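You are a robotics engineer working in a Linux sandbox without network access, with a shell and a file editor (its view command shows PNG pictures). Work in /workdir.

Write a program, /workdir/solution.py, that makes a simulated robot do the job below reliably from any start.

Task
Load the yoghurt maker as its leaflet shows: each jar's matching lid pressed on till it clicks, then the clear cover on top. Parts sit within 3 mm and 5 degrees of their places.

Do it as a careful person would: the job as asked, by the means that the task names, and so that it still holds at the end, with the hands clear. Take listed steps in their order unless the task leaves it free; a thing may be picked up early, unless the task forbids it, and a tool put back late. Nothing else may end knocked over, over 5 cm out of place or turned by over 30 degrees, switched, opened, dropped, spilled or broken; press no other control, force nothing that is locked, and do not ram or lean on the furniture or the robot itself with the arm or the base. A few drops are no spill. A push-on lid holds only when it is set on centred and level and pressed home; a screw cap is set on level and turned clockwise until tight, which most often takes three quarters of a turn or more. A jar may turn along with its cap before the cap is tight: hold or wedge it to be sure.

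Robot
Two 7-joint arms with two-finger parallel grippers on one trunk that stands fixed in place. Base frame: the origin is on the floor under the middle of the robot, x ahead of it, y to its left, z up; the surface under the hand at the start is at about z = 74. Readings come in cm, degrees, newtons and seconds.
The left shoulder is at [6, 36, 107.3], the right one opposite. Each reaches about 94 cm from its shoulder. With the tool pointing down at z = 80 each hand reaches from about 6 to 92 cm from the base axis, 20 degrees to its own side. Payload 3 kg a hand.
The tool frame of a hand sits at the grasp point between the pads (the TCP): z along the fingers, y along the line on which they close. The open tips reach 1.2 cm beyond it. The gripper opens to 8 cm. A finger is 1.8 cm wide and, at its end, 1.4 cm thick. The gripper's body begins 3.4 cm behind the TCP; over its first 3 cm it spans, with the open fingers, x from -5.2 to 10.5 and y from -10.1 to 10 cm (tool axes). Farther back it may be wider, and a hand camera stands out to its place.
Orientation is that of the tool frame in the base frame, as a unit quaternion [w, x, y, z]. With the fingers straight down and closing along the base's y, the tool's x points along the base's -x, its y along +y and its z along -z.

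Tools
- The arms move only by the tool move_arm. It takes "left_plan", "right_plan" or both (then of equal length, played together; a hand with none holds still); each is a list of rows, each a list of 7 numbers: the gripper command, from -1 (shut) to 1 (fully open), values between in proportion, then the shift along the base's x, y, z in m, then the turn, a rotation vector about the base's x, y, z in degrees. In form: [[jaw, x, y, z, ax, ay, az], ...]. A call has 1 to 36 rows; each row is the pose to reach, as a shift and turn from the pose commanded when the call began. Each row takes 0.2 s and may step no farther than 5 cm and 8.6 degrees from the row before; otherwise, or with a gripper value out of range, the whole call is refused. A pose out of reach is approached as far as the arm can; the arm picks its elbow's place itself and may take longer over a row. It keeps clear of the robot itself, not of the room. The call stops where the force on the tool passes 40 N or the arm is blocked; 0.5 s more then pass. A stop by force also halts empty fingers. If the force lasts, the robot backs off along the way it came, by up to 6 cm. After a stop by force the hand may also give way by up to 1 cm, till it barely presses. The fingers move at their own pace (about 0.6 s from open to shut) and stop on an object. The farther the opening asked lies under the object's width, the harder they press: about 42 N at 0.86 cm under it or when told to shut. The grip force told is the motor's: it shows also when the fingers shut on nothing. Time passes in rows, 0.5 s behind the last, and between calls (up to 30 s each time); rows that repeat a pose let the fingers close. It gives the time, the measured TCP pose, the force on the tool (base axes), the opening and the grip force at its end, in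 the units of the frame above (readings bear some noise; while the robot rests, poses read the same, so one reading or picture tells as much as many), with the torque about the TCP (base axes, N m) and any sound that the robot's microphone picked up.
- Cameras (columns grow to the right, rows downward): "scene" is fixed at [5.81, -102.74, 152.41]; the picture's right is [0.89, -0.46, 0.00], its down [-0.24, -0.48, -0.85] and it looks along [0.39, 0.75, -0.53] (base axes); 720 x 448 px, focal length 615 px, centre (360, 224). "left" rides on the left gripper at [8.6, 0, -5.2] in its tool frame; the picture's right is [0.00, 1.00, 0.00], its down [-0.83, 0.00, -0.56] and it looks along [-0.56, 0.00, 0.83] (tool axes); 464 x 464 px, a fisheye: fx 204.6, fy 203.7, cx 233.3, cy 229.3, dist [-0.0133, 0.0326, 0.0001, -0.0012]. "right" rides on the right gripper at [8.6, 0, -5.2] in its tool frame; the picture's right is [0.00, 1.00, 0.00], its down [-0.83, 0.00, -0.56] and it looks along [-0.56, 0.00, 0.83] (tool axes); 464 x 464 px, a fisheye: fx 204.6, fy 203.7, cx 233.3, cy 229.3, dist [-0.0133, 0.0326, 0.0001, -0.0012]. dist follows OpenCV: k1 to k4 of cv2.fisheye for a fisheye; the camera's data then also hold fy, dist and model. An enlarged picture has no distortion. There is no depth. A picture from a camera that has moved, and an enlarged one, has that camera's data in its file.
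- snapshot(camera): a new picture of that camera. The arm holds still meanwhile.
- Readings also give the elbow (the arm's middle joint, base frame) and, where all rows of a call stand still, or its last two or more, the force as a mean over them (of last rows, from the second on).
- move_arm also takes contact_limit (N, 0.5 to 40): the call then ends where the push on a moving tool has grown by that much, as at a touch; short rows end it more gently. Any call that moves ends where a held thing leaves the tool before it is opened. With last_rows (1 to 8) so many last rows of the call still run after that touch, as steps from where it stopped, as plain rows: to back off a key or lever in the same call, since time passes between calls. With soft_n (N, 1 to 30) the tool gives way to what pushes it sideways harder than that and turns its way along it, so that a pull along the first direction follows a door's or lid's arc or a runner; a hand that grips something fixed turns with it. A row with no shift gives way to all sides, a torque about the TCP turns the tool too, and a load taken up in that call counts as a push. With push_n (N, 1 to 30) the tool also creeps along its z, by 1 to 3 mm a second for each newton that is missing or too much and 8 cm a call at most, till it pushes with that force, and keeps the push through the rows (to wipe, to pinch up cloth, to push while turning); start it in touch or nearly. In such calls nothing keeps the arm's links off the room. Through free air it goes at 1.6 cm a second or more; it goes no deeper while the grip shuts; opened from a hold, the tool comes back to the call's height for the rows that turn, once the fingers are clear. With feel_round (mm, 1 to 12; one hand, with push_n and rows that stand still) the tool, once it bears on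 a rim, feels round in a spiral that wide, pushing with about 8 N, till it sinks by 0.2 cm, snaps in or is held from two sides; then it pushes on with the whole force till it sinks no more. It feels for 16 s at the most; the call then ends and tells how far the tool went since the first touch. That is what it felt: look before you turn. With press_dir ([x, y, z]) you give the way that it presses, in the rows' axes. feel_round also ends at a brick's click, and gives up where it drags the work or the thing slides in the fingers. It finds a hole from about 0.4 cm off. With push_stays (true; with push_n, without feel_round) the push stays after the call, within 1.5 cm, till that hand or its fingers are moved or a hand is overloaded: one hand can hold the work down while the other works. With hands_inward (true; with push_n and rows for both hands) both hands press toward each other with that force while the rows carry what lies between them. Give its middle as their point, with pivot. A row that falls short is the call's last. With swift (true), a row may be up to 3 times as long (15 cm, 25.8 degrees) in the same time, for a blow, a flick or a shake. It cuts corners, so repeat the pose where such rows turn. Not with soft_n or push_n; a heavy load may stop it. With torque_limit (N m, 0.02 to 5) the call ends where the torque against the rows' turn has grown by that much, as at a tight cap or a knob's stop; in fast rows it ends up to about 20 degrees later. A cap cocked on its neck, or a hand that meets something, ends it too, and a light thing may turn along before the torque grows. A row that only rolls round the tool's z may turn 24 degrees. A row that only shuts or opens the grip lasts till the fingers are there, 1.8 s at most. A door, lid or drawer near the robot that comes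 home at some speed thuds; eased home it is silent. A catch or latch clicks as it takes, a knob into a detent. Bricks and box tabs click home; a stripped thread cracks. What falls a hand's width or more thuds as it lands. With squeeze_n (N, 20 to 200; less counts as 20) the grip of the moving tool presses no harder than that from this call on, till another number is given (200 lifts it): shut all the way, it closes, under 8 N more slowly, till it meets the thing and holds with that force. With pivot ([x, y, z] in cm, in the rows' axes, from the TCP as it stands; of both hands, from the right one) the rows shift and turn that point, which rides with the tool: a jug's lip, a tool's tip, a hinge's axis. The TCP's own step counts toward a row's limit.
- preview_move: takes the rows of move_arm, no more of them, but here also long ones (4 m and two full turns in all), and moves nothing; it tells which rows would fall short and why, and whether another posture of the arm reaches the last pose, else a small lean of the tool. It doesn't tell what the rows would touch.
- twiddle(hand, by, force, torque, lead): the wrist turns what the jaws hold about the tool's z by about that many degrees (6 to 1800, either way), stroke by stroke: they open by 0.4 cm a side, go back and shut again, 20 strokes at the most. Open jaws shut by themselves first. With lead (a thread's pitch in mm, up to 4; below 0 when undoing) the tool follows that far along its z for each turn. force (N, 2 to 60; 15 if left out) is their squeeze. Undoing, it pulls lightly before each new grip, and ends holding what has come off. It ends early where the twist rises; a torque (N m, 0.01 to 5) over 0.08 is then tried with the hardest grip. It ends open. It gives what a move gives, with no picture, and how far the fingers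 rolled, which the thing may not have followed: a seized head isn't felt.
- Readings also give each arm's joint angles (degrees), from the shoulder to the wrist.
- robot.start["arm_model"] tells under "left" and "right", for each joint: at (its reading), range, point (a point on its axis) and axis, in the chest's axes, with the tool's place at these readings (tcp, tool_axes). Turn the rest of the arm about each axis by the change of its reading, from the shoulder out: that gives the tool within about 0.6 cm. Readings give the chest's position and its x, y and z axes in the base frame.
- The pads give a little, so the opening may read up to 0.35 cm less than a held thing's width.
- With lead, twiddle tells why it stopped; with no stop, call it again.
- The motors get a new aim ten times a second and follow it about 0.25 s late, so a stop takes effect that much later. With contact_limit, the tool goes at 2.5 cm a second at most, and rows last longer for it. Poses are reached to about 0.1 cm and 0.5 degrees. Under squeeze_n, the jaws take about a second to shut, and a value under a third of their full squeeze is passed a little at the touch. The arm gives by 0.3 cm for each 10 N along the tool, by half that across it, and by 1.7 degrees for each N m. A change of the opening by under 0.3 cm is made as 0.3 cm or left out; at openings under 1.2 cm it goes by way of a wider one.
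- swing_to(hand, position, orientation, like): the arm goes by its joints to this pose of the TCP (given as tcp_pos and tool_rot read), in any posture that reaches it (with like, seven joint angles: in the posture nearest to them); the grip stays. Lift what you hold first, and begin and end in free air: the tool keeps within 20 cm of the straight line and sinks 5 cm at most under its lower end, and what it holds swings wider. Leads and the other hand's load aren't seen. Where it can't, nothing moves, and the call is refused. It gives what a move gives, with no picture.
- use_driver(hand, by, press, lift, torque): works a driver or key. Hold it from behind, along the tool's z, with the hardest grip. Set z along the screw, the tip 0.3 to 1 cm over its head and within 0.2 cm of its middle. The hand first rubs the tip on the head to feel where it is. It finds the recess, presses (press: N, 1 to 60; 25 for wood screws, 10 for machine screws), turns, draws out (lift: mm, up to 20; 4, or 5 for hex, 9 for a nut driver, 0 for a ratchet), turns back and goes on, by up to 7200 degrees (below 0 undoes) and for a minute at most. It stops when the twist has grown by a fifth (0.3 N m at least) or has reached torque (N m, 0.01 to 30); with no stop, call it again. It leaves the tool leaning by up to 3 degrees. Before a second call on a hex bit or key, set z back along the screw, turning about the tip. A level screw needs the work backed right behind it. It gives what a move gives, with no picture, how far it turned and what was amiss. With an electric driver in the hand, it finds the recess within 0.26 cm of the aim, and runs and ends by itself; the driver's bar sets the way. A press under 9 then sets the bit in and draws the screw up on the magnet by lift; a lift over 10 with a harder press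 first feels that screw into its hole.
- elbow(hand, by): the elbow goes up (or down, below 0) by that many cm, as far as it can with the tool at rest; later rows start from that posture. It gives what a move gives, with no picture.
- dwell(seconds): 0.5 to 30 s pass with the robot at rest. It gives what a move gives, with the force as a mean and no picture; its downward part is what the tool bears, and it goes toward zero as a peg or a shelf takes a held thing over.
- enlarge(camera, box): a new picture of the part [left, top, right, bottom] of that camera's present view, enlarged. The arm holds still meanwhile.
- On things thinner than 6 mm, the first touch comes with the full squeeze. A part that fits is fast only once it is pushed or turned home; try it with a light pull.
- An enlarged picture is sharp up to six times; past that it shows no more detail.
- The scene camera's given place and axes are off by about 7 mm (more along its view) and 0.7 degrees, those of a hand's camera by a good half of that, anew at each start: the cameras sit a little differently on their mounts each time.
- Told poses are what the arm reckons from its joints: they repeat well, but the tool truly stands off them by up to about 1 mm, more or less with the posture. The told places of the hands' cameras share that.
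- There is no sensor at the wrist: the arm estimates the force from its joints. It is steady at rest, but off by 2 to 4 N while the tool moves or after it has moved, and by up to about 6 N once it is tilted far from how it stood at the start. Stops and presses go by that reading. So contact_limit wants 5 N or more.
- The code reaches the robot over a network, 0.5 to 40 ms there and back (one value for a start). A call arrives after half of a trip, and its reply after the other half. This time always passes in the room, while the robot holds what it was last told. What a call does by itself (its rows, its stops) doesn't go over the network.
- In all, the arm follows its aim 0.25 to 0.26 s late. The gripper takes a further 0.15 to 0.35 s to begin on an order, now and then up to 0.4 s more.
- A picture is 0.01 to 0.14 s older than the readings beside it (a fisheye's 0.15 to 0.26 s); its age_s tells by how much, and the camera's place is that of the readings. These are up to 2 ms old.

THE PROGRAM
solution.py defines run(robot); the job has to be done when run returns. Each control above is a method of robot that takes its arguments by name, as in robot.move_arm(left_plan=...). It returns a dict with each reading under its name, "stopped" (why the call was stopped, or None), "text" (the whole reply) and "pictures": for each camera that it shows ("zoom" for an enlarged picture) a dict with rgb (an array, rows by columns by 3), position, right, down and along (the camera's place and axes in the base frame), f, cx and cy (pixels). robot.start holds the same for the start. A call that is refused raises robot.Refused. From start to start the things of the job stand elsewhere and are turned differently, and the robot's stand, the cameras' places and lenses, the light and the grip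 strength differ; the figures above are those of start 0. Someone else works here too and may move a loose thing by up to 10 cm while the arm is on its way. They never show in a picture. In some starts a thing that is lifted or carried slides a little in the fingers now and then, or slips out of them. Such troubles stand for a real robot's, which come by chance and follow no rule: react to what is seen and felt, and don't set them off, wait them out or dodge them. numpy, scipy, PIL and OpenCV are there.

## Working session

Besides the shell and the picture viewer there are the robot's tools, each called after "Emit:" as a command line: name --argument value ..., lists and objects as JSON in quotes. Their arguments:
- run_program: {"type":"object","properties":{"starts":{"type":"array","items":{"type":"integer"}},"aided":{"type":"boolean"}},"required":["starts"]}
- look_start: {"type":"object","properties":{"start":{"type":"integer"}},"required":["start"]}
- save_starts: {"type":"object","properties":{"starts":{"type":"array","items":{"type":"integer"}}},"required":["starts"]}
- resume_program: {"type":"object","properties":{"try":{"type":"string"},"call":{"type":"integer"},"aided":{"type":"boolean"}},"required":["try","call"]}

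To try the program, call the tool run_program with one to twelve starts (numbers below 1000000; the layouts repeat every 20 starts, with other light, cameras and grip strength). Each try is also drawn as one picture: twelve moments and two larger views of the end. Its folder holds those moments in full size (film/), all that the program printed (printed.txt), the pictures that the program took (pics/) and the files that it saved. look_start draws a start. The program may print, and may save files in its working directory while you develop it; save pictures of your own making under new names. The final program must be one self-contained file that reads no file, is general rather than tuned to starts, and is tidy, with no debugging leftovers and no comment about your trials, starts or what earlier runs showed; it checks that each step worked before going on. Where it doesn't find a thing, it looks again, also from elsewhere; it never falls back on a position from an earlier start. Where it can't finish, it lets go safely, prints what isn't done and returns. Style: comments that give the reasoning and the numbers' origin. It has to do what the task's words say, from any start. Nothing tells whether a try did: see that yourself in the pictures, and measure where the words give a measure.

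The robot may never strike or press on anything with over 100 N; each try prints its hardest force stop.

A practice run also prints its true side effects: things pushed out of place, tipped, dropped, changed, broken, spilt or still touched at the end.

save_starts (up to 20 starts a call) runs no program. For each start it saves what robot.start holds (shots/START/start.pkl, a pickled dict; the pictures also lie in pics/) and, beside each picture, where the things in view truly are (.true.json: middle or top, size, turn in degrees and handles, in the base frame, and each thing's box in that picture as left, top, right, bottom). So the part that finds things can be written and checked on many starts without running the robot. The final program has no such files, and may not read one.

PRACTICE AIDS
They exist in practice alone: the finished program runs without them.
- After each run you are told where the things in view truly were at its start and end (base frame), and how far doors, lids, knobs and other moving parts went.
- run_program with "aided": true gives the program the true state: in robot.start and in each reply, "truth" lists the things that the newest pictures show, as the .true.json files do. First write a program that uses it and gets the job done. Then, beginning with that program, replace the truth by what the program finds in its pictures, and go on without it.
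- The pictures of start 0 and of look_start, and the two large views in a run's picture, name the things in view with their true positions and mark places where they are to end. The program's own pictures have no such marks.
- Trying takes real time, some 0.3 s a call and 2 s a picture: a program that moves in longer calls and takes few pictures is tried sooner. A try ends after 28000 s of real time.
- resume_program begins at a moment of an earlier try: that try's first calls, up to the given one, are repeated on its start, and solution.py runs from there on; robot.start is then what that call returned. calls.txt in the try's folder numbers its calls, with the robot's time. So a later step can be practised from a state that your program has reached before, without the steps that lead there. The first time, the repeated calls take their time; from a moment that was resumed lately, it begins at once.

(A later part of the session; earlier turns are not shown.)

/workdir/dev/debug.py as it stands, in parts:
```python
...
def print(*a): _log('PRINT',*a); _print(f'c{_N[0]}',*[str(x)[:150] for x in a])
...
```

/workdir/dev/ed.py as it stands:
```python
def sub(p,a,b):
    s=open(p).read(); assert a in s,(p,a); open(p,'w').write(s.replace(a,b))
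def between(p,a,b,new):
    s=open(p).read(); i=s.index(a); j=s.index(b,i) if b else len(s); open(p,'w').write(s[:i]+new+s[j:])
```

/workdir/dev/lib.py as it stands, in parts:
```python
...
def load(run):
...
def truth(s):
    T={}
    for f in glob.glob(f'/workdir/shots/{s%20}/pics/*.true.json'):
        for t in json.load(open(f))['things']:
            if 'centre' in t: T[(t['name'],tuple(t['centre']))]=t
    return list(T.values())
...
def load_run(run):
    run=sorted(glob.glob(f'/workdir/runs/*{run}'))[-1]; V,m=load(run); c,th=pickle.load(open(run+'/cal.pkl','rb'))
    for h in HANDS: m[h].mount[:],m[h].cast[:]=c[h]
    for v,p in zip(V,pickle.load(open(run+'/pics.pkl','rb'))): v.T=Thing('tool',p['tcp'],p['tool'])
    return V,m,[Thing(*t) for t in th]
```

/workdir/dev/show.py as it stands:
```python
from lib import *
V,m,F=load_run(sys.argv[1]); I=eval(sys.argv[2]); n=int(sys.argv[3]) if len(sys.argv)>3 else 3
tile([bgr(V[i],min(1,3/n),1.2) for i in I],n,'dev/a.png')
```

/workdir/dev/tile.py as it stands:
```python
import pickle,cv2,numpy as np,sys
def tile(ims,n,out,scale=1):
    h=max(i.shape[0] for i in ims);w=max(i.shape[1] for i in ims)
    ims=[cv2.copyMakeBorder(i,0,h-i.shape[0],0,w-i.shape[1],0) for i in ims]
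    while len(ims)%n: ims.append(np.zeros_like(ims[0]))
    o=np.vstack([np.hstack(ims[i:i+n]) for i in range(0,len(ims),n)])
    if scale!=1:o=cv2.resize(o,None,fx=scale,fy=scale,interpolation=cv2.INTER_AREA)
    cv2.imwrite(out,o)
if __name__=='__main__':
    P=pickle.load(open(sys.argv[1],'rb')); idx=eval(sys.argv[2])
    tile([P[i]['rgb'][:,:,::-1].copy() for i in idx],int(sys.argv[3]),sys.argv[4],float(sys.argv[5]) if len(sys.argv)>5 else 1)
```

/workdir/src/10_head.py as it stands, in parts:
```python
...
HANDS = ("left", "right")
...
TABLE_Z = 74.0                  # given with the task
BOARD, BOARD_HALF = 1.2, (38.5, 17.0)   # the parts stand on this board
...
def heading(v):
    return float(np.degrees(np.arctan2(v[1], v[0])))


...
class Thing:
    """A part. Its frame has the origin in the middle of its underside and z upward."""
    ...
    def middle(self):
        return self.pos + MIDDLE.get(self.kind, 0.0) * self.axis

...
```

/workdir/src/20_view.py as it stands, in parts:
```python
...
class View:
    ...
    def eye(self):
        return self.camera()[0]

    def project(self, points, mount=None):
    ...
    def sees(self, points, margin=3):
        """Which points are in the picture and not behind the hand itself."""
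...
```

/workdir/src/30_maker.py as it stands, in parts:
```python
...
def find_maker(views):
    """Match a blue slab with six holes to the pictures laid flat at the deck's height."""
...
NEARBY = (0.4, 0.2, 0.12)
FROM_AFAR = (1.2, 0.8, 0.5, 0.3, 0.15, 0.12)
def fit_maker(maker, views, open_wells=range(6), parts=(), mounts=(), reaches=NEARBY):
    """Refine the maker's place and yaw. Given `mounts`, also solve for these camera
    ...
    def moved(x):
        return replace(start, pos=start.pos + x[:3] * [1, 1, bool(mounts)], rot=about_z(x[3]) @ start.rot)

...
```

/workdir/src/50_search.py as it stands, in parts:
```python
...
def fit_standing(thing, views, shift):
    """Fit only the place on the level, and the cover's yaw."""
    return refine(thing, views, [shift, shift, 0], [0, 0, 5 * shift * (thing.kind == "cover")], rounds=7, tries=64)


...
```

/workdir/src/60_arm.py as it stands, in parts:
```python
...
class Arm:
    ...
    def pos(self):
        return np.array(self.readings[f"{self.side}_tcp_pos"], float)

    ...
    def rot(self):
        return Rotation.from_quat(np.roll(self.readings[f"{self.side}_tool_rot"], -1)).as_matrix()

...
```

View /workdir/dev/a.png

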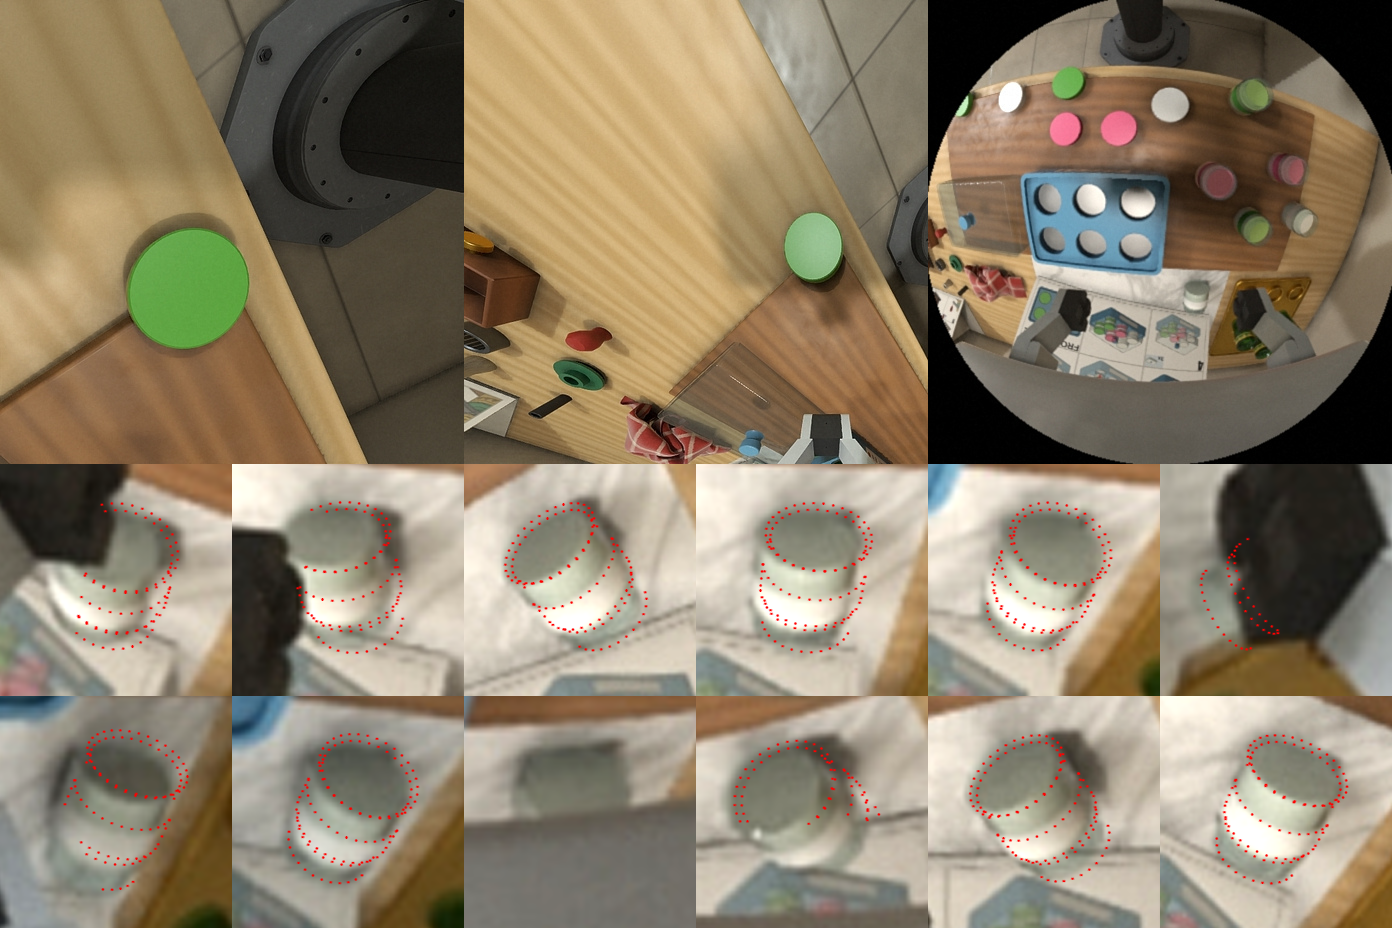

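```bash
cd /workdir && cat > dev/t24.py <<'E'
from lib import *
from scipy.optimize import minimize
C=pickle.load(open('dev/cal2.pkl','rb'))
def true_mount(V,m,s,h):
    T=[t for t in truth(s) if 'jar lid' in t['name'] and t['tilt']<2]
    obs=[]
    for v in V[:10]:
        if v.hand!=h: continue
        for t in T:
            l=Thing('lid',np.array([*t['centre'][:2],75.2]),np.eye(3))
            if v.sees(l.middle[None],15)[0] and np.linalg.norm(v.eye-l.pos)<55:
                r=fit_standing(l,[v],.3)
                if r.score>.55: obs.append((v,l.middle,v.project(r.middle)))
    f=lambda x:np.concatenate([v.project(p,x)-u for v,p,u in obs]+[x/.8])
    r=least_squares(f,m[h].mount,loss='soft_l1')
    return r.x,np.sqrt(np.mean(f(m[h].mount)[:-6]**2)),np.sqrt(np.mean(r.fun[:-6]**2)),len(obs)
if __name__=='__main__':
  for s in (7,2,3,12,4,11):
    V,m,F=load_run(f'015_start{s}'); print(s,F[0].pos,heading(F[0].rot[:,0]))
    for h in HANDS: print(' ',h[0],m[h].mount,'old',C[s][0][h][0] if s in C else '','true',*[np.round(x,2) for x in true_mount(V,m,s,h)])
E
python3 -B dev/t24.py; python3 -B dev/show.py 015_start7 "[10,11,12,13,14,15]" 3
```

```text
7 [72.1  -4.09 75.34] -95.53011446963555
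  l [ 0.15 -0.14 -0.16 -0.45 -0.21  0.84] old [-0.04 -0.13  0.06 -0.33  0.24  0.28] true [ 0.05 -0.14  0.06 -0.26  0.13 -0.06] 1.76 0.33 20
  r [ 0.19 -0.07  0.13 -0.58 -0.1   0.19] old [ 0.17  0.21  0.2   0.01  0.01 -0.41] true [ 0.06 -0.08  0.25 -0.4   0.22 -0.32] 1.35 0.25 24
2 [68.02  5.76 75.31] -77.62636393262136
  l [ 0.27  0.13 -0.26 -0.18 -0.24 -0.23] old [ 0.25  0.08 -0.12 -0.12 -0.22  0.07] true [ 0.31  0.16 -0.25 -0.1  -0.29  0.01] 0.6 0.2 17
  r [ 0.03 -0.07 -0.11  0.08  0.25 -0.91] old [ 0.12 -0.07 -0.02  0.26  0.12 -0.66] true [ 0.16 -0.08 -0.11  0.14  0.05 -0.57] 0.73 0.26 27
3 [70.63 -0.07 75.21] 7.022302081615005
  l [-0.08  0.19  0.04  0.01  0.12 -0.33] old [ 0.01  0.28  0.01  0.23 -0.07 -0.13] true [ 0.11  0.22 -0.12 -0.03 -0.1  -0.2 ] 0.73 0.26 16
  r [-0.12  0.21  0.11 -0.34  0.32 -0.27] old [-0.09  0.09  0.15 -0.43  0.28 -0.15] true [ 0.01  0.3   0.03 -0.29  0.19 -0.11] 0.74 0.2 16
12 [67.74 -2.41 75.16] -101.68538168572235
  l [-0.02 -0.3   0.39  0.05  0.83 -0.64] old [ 0.18 -0.32  0.33  0.03  0.38 -0.21] true [ 0.3  -0.25  0.33 -0.07  0.41 -0.31] 1.08 0.31 19
  r [ 0.05 -0.07 -0.29 -0.54  0.32 -0.15] old [ 0.13 -0.16 -0.35 -0.64  0.16  0.3 ] true [ 0.17  0.09 -0.26 -0.35  0.28  0.22] 1.23 0.18 19
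4 [73.82 12.42 75.22] -81.9164765578162
  l [ 0.25  0.04  0.56  0.2   0.06 -0.11] old  true [ 0.32  0.1   0.47  0.17 -0.03 -0.11] 0.4 0.27 18
  r [ 0.46  0.7  -0.83 -0.07 -0.09 -0.33] old  true [ 0.51  0.67 -0.8  -0.16 -0.13 -0.01] 0.77 0.32 25
11 [73.8  -3.52 75.24] -92.7523303788373
  l [-0.32 -0.04 -0.25 -0.21 -0.26 -0.29] old  true [-0.24 -0.02 -0.11 -0.18 -0.29 -0.42] 0.55 0.19 18
  r [-0.17  0.3   0.35 -0.16  0.18  0.28] old  true [-0.09  0.29  0.25 -0.22  0.06  0.34] 0.41 0.32 25
```

View /workdir/dev/a.png

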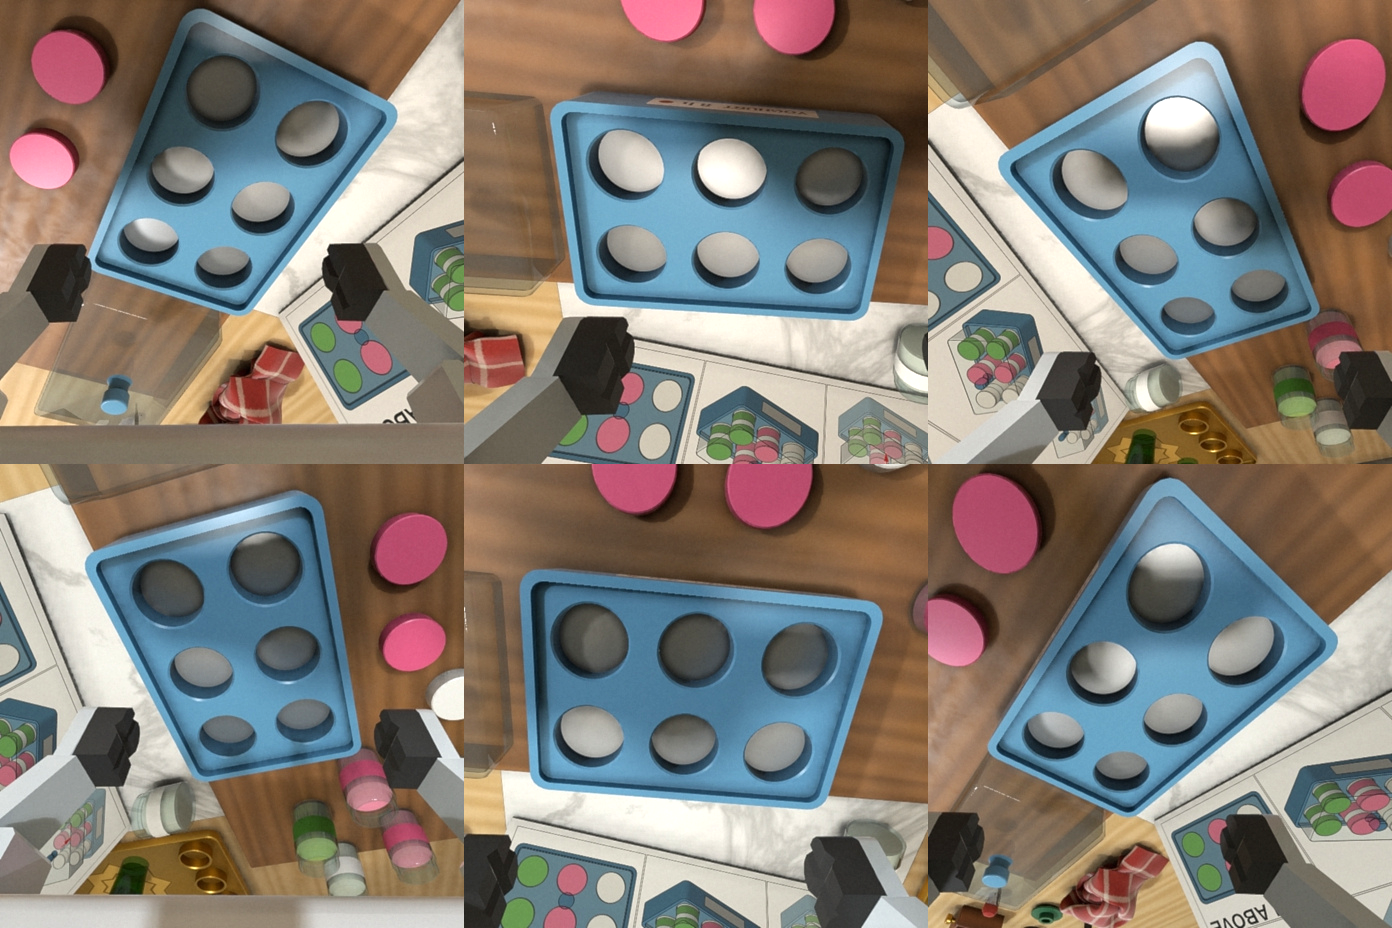

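```bash
cd /workdir && python3 - <<'E'
import sys; sys.path.insert(0,'dev')
from ed import *
p='src/30_maker.py'
between(p,"        prior = [x[:2]","        return np.concatenate([np.sign(e)",'''        height = (moved(x).pos[2] - TABLE_Z - BOARD) / 0.02 if mounts else x[2]
        prior = [x[:2] / 2, [height, x[3] / (0.2 if reaches is NEARBY else 5)], x[4:] / 0.15]
''')
E
cat > dev/t25.py <<'E'
from lib import *
def lid_obs(V,s):
    T=[t for t in truth(s) if 'jar lid' in t['name'] and t['tilt']<2]; obs=[]
    for v in V[:10]:
        for t in T:
            l=Thing('lid',np.array([*t['centre'][:2],75.2]),np.eye(3))
            if v.sees(l.middle[None],15)[0] and np.linalg.norm(v.eye-l.pos)<55:
                r=fit_standing(l,[v],.3)
                if r.score>.55: obs.append((v,l.middle,v.project(r.middle)))
    return obs
for s in (7,2,3,12,4,11,14):
    V,m,F=load_run(f'start{s}'); obs=lid_obs(V,s); o=[]
    for h in HANDS: m[h].mount[:]=0
    rough=find_maker(V[:10]); M=[m[h].mount for h in HANDS]
    def err(mk): return f"{mk.pos} {heading(mk.rot[:,0]):.1f} s{mk.score:.2f} px "+' '.join(f"{np.sqrt(np.mean([(v.project(p)-u)**2 for v,p,u in obs if v.hand==h])):.2f}" for h in HANDS)
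    mk=fit_maker(rough,V[10:16],mounts=M,reaches=FROM_AFAR); o.append(err(mk))
    mk=fit_maker(mk,V[:16],mounts=M,reaches=FROM_AFAR[2:]); o.append(err(mk))
    for h in HANDS: m[h].mount[:]=0
    t0=time.time(); mk=fit_maker(rough,V[:16],mounts=M,reaches=FROM_AFAR); o.append(err(mk))
    print(s,' | '.join(o),f'{time.time()-t0:.0f}s')
E
python3 -B dev/t25.py
```

```text
7 [72.05 -4.07 75.34] -95.5 s0.84 px 1.71 1.31 | [72.06 -4.03 75.26] -94.7 s0.66 px 0.47 0.51 | [72.06 -4.03 75.25] -94.7 s0.65 px 0.49 0.51 1s
2 [67.98  5.9  75.31] -77.6 s0.88 px 0.63 0.75 | [67.99  5.88 75.24] -77.9 s0.70 px 0.30 0.42 | [67.99  5.88 75.24] -77.9 s0.70 px 0.29 0.42 1s
3 [70.67 -0.05 75.21] -173.0 s0.91 px 0.75 0.79 | [70.68 -0.07 75.22] -173.2 s0.73 px 0.52 0.31 | [70.68 -0.07 75.22] -173.2 s0.73 px 0.52 0.32 1s
12 [67.66 -2.43 75.16] -101.7 s0.89 px 1.03 1.22 | [67.67 -2.45 75.18] -102.1 s0.72 px 0.58 0.47 | [67.67 -2.46 75.18] -102.1 s0.72 px 0.57 0.48 1s
4 [73.73 12.42 75.22] -81.8 s0.88 px 0.42 0.76 | [73.73 12.39 75.26] -82.0 s0.68 px 0.33 0.37 | [73.73 12.39 75.26] -82.0 s0.68 px 0.33 0.37 1s
11 [73.72 -3.52 75.24] -92.8 s0.91 px 0.53 0.41 | [73.72 -3.52 75.26] -92.8 s0.70 px 0.33 0.42 | [73.72 -3.52 75.26] -92.8 s0.70 px 0.32 0.42 1s
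14 [63.63  8.72 75.23] -86.8 s0.90 px 0.78 0.58 | [63.63  8.72 75.22] -86.5 s0.72 px 0.41 0.45 | [63.63  8.72 75.22] -86.5 s0.72 px 0.41 0.45 1s
```

```bash
cd /workdir && wc -l src/*.py && cat src/10_head.py src/20_view.py src/30_maker.py
```

```text
  116 src/10_head.py
  108 src/20_view.py
  141 src/30_maker.py
  132 src/40_outline.py
   34 src/45_solids.py
  187 src/50_search.py
  189 src/60_arm.py
  156 src/70_plan.py
  144 src/80_handle.py
  318 src/90_job.py
 1525 total
"""Load the yoghurt maker as its leaflet shows: jars, then lids, then the cover.

Lengths are in cm, angles in degrees, forces in newtons, all in the base frame.
"""
from collections import Counter
from contextlib import suppress
from dataclasses import dataclass, replace

import cv2
import numpy as np
from scipy.optimize import least_squares
from scipy.spatial.transform import Rotation

UP = np.array([0.0, 0.0, 1.0])
HANDS = ("left", "right")
COLOURS = ("white", "pink", "green")

# Sizes of the parts, measured in close-ups from calibrated hand cameras.
TABLE_Z = 74.0                  # given with the task
BOARD, BOARD_HALF = 1.2, (38.5, 17.0)   # the parts stand on this board
MAKER_HALF = (12.0, 8.3)        # the label is on the maker's -y wall
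MAKER_H = 4.7                   # top of the rim, which surrounds the cover
WELL_PITCH, WELL_R = 7.5, 2.69
WELL_FLOOR, WELL_LIP = 2.2, 3.85    # the lip is where the well's chamfer ends
RIM_BEVEL = 0.05
DECK = 4.0                      # the cover stands on this
JAR_R, JAR_H, YOGHURT_H = 2.6, 6.2, 4.4
LID_R, LID_H = 2.8, 1.3
LID_SEAT = 5.1                  # a clicked lid's lower edge over the jar's foot
COVER_HALF, COVER_H = (11.2, 7.5), 5.5
COVER_WALL, COVER_ROUND = 0.25, 0.6
KNOB_R, KNOB_TOP = 1.4, 7.8
# The leaflet's frame lies in its sheet, in the middle of the half-size "from above" drawing.
SHEET_MIDDLE, SHEET_HALF = (-13.7, 8.65), (21.0, 15.25)
SHEET_SLOPE, DRAWING_Z = 58.5, 6.0
MIDDLE = {"jar": JAR_H / 2, "lid": LID_H / 2, "cover": 7.1, "knob": 7.1}    # the cover's is in its knob
WIDTH = {"jar": 2 * JAR_R, "lid": 2 * LID_R, "cover": 2 * KNOB_R}

CAMERA = (8.6, 0.0, -5.2)       # a hand camera's place in the tool's frame, as given


# ---------------------------------------------------------------- geometry

def unit(v):
    return v / np.maximum(np.linalg.norm(v, axis=-1, keepdims=True), 1e-9)


def turn(rotvec):
    return Rotation.from_rotvec(rotvec, degrees=True).as_matrix()


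def about_z(angle):
    return turn(angle * UP)


def heading(v):
    return float(np.degrees(np.arctan2(v[1], v[0])))


def wrap(angle, period=360.0):
    return (angle + period / 2) % period - period / 2


def angle_between(a, b):
    return float(np.degrees(np.arccos(np.clip(unit(a) @ unit(b), -1, 1))))


def upright_to(axis):
    """The smallest rotation that takes the vertical to this axis."""
    side = np.cross(UP, axis)
    if np.linalg.norm(side) < 1e-6:
        side = np.array([1.0, 0.0, 0.0])
    return turn(unit(side) * angle_between(UP, axis))


def grid(*ranges):
    return np.stack(np.meshgrid(*ranges, indexing="ij"), -1).reshape(-1, len(ranges))


@dataclass(eq=False)
class Thing:
    """A part. Its frame has the origin in the middle of its underside and z upward."""
    kind: str                   # jar, lid, cover, maker or leaflet
    pos: np.ndarray
    rot: np.ndarray
    colour: str = ""
    score: float = 0.0          # how well its outline matched the pictures

    @property
    def axis(self):
        return self.rot[:, 2]

    @property
    def lean(self):
        return angle_between(self.axis, UP)

    @property
    def middle(self):
        return self.pos + MIDDLE.get(self.kind, 0.0) * self.axis

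    @property
    def name(self):
        return f"{self.colour} {self.kind}".strip()

    def at(self, local):
        return self.pos + np.asarray(local, float) @ self.rot.T

    def local(self, points):
        return (points - self.pos) @ self.rot

    def carry(self, other):
        """`other`, given in this thing's frame, in the frame that this thing is given in."""
        return replace(other, pos=self.at(other.pos), rot=self.rot @ other.rot)

    def inverse(self):
        return replace(self, pos=-self.pos @ self.rot, rot=self.rot.T)

# ---------------------------------------------------------------- pictures

def lookup(image, uv):
    """Bilinear samples at any array of pixel places; zero outside the picture."""
    flat = np.ascontiguousarray(uv, np.float32).reshape(-1, 2)
    width = 1024                # cv2.remap takes no side longer than 32767
    padded = np.vstack([flat, np.zeros((-len(flat) % width + width, 2), np.float32)])
    out = cv2.remap(image, padded.reshape(-1, width, 2), None, cv2.INTER_LINEAR)
    return out.reshape(len(padded), -1)[:len(flat)].reshape(uv.shape[:-1] + image.shape[2:])


class Calibration:
    """A camera's errors. All its views share these arrays, so filling them in mends them all."""

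    def __init__(self):
        self.mount = np.zeros(6)    # shift and rotation vector, in the camera's own axes
        self.cast = np.zeros(2)     # the tint in which it shows grey


class View:
    """A picture with its camera and, for a hand's camera, the tool's axes and opening."""

    def __init__(self, picture, calibration, tool=None, gap=8.0):
        self.pic, self.tool, self.gap = picture, tool, gap
        self.mount, self.cast = calibration.mount, calibration.cast
        self.rgb = picture["rgb"].astype(np.float32)
        self.fisheye = picture.get("model") == "fisheye"
        self.told_axes = np.array([picture[k] for k in ("right", "down", "along")], float).T
        self._fields = {}

    def camera(self, mount=None):
        mount = self.mount if mount is None else mount
        return (np.asarray(self.pic["position"]) + self.told_axes @ mount[:3],
                self.told_axes @ turn(mount[3:]))

    @property
    def eye(self):
        return self.camera()[0]

    def project(self, points, mount=None):
        eye, axes = self.camera(mount)
        v = (points - eye.astype(points.dtype)) @ axes.astype(points.dtype)
        x, y, z = v[..., 0], v[..., 1], v[..., 2]
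        if self.fisheye:
            r = np.sqrt(x * x + y * y) + 1e-6
            t = np.arctan2(r, z)
            k, t2 = [float(c) for c in self.pic["dist"]], t * t
            s = t * (1 + t2 * (k[0] + t2 * (k[1] + t2 * (k[2] + t2 * k[3])))) / r
        else:
            s = 1 / np.maximum(z, 1e-3)
        f = self.pic["f"]
        return np.stack([self.pic["cx"] + f * s * x,
                         self.pic["cy"] + self.pic.get("fy", f) * s * y], -1)

    def sees(self, points, margin=3):
        """Which points are in the picture and not behind the hand itself."""
        uv = self.project(points)
        size = np.array(self.rgb.shape[1::-1])
        ok = (uv > margin).all(-1) & (uv < size - 1 - margin).all(-1)
        if self.fisheye:        # the lit circle ends at the picture's sides
            ok &= np.linalg.norm(uv - size / 2, axis=-1) < size[0] / 2 - 4 - margin
        if self.tool is not None:
            # Where the ray crosses the fingers' plane: are the body or a finger there?
            ray = (points - self.eye.astype(points.dtype)) @ self.tool.astype(points.dtype)
            scale = CAMERA[0] / np.maximum(-ray[..., 0], 1e-3)
            y, z = np.abs(ray[..., 1]) * scale - self.gap / 2, ray[..., 2] * scale + CAMERA[2]
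            ok &= ~((scale < 1) & ((z < -2.4) | ((z < 1.8) & (y > -0.15) & (y < 2.6))))
        return ok

    def pixels_per_cm(self, point):
        return self.pic["f"] / np.linalg.norm(point - self.eye)

    def blueness(self):
        """Blue against red: 0.3 to 0.4 on the maker, about 0 on grey, less on wood.

        A ratio, so the hand's shadow doesn't change it."""
        if "blue" not in self._fields:
            rgb = cv2.GaussianBlur(self.rgb, (0, 0), 0.8) + 4
            self._fields["blue"] = (rgb[..., 2] - rgb[..., 0]) / (rgb[..., 2] + rgb[..., 0])
        return self._fields["blue"]

    def tint(self, points):
        """log(red / green) and log(blue / green) at these points; zero for grey."""
        if "log" not in self._fields:
            self._fields["log"] = np.log(cv2.GaussianBlur(self.rgb, (0, 0), 1.0) + 3)
        log = lookup(self._fields["log"], self.project(points))
        return log[..., ::2] - log[..., 1:2] - self.cast

    def edges(self, blur=0):
        """Edge field: strength (0 to about 1) times (cos, sin) of twice the gradient's angle.

        Doubling the angle makes it blind to which side is the brighter one, and
        lets clutter that crosses an outline at random average out to zero."""
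        if 0 not in self._fields:
            log = np.log(cv2.GaussianBlur(self.rgb, (0, 0), 0.7 if self.fisheye else 1.2) + 10)
            grey = log.mean(-1, keepdims=True)
            image = grey + 2.5 * (log - grey)       # shadows change grey, not hue
            gx, gy = (cv2.Sobel(image, cv2.CV_32F, i, 1 - i, scale=1 / 8) for i in (1, 0))
            field = np.stack([(gx * gx - gy * gy).mean(-1), 2 * (gx * gy).mean(-1)], -1)
            # Measured against their surroundings, faint edges count like strong ones,
            # down to the grain of about 0.012 per pixel.
            around = cv2.GaussianBlur(np.linalg.norm(field, axis=-1), (0, 0), 2.0)
            self._fields[0] = field / (2 * (around[..., None] + 0.012 ** 2))
        if blur not in self._fields:
            self._fields[blur] = cv2.GaussianBlur(self._fields[0], (0, 0), blur)
        return self._fields[blur]


# ---------------------------------------------------------------- the maker

WELLS = grid(np.array([-1, 0, 1]) * WELL_PITCH, np.array([-0.5, 0.5]) * WELL_PITCH)


def well_floor(maker, well):
    return maker.at([*WELLS[well], WELL_FLOOR])


def find_maker(views):
    """Match a blue slab with six holes to the pictures laid flat at the deck's height."""
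    step, z = 0.5, TABLE_Z + BOARD + DECK
    xs, ys = np.arange(10, 110, step), np.arange(-75, 75, step)
    plane = grid(xs, ys, [z]).reshape(len(xs), len(ys), 3)
    blue = sum(np.clip((lookup(v.blueness(), v.project(plane)) - 0.08) / 0.12, 0, 1) * v.sees(plane)
               for v in views) / np.maximum(sum(1.0 * v.sees(plane) for v in views), 1)
    span = np.arange(-16, 16.1, step)
    best = (-1.0, None, None)
    for yaw in np.arange(-180, 0, 3.0):
        xy = grid(span, span) @ about_z(yaw)[:2, :2]
        shape = (np.abs(xy) < MAKER_HALF).all(1)
        shape &= np.linalg.norm(xy[:, None] - WELLS, axis=-1).min(1) > WELL_R - 0.4
        match = cv2.matchTemplate(blue.astype(np.float32), shape.reshape(len(span), -1).astype(np.float32),
                                  cv2.TM_CCOEFF) / (shape.sum() * (1 - shape.mean()))
        i, j = np.unravel_index(match.argmax(), match.shape)
        if match[i, j] > best[0]:
            best = (float(match[i, j]), np.array([xs[i] + 16, ys[j] + 16, TABLE_Z + BOARD]), yaw)
    # A perfect match gives 1; the leaflet's drawings of the maker give under 0.2.
    return Thing("maker", best[1], about_z(best[2]), score=best[0]) if best[0] > 0.25 else None


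def maker_outline(eye, open_wells):
    """Points where blue borders on something else as seen from `eye` (maker's frame),
    and the level direction toward the blue side at each."""
    points, inward = [], []
    a = np.linspace(0, 2 * np.pi, 40, endpoint=False)
    radial = np.stack([np.cos(a), np.sin(a), 0 * a], -1)
    # A well's metal floor shows where the floor's circle and the lip's circle overlap.
    for well in open_wells:
        for z, other in ((WELL_FLOOR, WELL_LIP), (WELL_LIP, WELL_FLOOR)):
            p = [*WELLS[well], z] + WELL_R * radial
            through = eye + (p - eye) * (other - eye[2]) / (z - eye[2])
            clear = np.linalg.norm(through[:, :2] - WELLS[well], axis=1) < WELL_R - 0.1
            points.append(p[clear])
            inward.append(radial[clear])
    # The rim's outer edge counts where its wall is turned away from the camera.
    for k, sign in grid([0, 1], [-1, 1]):
        out = sign * np.eye(3)[k]
        if eye @ out < MAKER_HALF[k] - 0.5:
            along = np.arange(2 - MAKER_HALF[1 - k], MAKER_HALF[1 - k] - 1.9, 0.5)
            points.append(out * (MAKER_HALF[k] - RIM_BEVEL) + MAKER_H * UP + along[:, None] * np.eye(3)[1 - k])
            inward.append(np.tile(-out, (len(along), 1)))
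    return np.vstack(points), np.vstack(inward)


def blue_edges(view, maker, open_wells, reach, parts):
    """Search across the maker's outline, `reach` cm each way, for the step to blue."""
    local, inward = maker_outline(maker.local(view.eye), open_wells)
    world = maker.at(local)
    reach = max(2.0, reach * view.pixels_per_cm(maker.pos))
    keep = view.sees(world, margin=reach + 2) & ~hidden(parts, view.eye, world)
    local, inward, world = local[keep], inward[keep], world[keep]
    uv = view.project(world)
    tangent = unit(view.project(maker.at(local + 0.01 * np.cross(inward, UP))) - uv)
    normal = tangent[:, ::-1] * [1, -1]
    normal *= np.sign(((view.project(maker.at(local + 0.01 * inward)) - uv) * normal).sum(1))[:, None]
    steps = np.arange(-reach - 1, reach + 1.01, 0.25)
    rays = uv[:, None] + steps[:, None] * normal[:, None]
    blue = lookup(view.blueness(), rays)
    rise = blue[:, 8:] - blue[:, :-8]
    # The ratio's step lies toward the darker side, so take the colour's own
    # steepest change within 1.5 pixels of it.
    colour = lookup(view.rgb, rays)
    change = np.linalg.norm(colour[:, 8:] - colour[:, :-8], axis=-1)
    near = np.abs(np.arange(rise.shape[1]) - rise.argmax(1)[:, None]) <= 6
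    found = uv + steps[4:-4][(change * near).argmax(1)][:, None] * normal
    strong = rise.max(1) > 0.04
    return local[strong], found[strong], normal[strong], len(local)


# How far an edge is sought in each round of a fit.
NEARBY = (0.4, 0.2, 0.12)
FROM_AFAR = (1.2, 0.8, 0.5, 0.3, 0.15, 0.12)


def fit_maker(maker, views, open_wells=range(6), parts=(), mounts=(), reaches=NEARBY):
    """Refine the maker's place and yaw. Given `mounts`, also solve for these camera
    errors and for the maker's height. The score is the share of the outline that fits."""
    start = maker

    def moved(x):
        return replace(start, pos=start.pos + x[:3] * [1, 1, bool(mounts)], rot=about_z(x[3]) @ start.rot)

    def mount_of(view, x):
        for i, mount in enumerate(mounts):
            if mount is view.mount:
                return x[4 + 6 * i:10 + 6 * i]
        return view.mount

    def misfit(x):
        guess = moved(x)
        return np.concatenate([((v.project(guess.at(p), mount_of(v, x)) - uv) * n).sum(1)
                               / v.pixels_per_cm(start.pos) for v, (p, uv, n, _) in zip(views, seen)])

    def residual(x):
        # Edges scatter by 0.03 cm, but their errors go together within a picture,
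        # so the priors (mounts: 0.4 cm and 0.4 degrees as told) are weighted up.
        e = misfit(x) / scale
        height = (moved(x).pos[2] - TABLE_Z - BOARD) / 0.02 if mounts else x[2]
        prior = [x[:2] / 2, [height, x[3] / (0.2 if reaches is NEARBY else 5)], x[4:] / 0.15]
        return np.concatenate([np.sign(e) * np.sqrt(np.log1p(e * e))] + prior)

    x = np.concatenate([np.zeros(4)] + list(mounts))
    for reach in reaches:
        scale = max(0.04, reach / 4)
        seen = [blue_edges(v, maker, open_wells, reach, parts) for v in views]
        x = least_squares(residual, x, max_nfev=12).x
        maker = moved(x)
        for i, mount in enumerate(mounts):
            mount[:] = x[4 + 6 * i:10 + 6 * i]
    return replace(maker, score=(np.abs(misfit(x)) < 0.08).sum() / max(60, sum(s[3] for s in seen)))


def face_label(maker, views):
    """Turn the maker's frame so that the pale label is on its -y wall; None if neither
    long wall was seen."""
    vote = 0.0
    for sign in (-1, 1):
        wall = maker.at(grid(np.arange(-4, 4.1), [sign * MAKER_HALF[1]], [1.8, 2.4, 3.0]))
        for view in views:
            facing = unit(view.eye - wall.mean(0)) @ (sign * maker.rot[:, 1])
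            if facing > 0.15 and view.sees(wall).all():
                rim = maker.at(grid(np.arange(-4, 4.1), [sign * (MAKER_HALF[1] - 0.35)], [MAKER_H]))
                drop = np.median(lookup(view.blueness(), view.project(rim))) - np.median(
                    lookup(view.blueness(), view.project(wall)))
                vote += -sign * facing * np.clip(drop - 0.15, -0.15, 0.15)   # the label drops it by 0.3
    if abs(vote) < 0.02:
        return None
    return maker if vote > 0 else replace(maker, rot=about_z(180) @ maker.rot)
```

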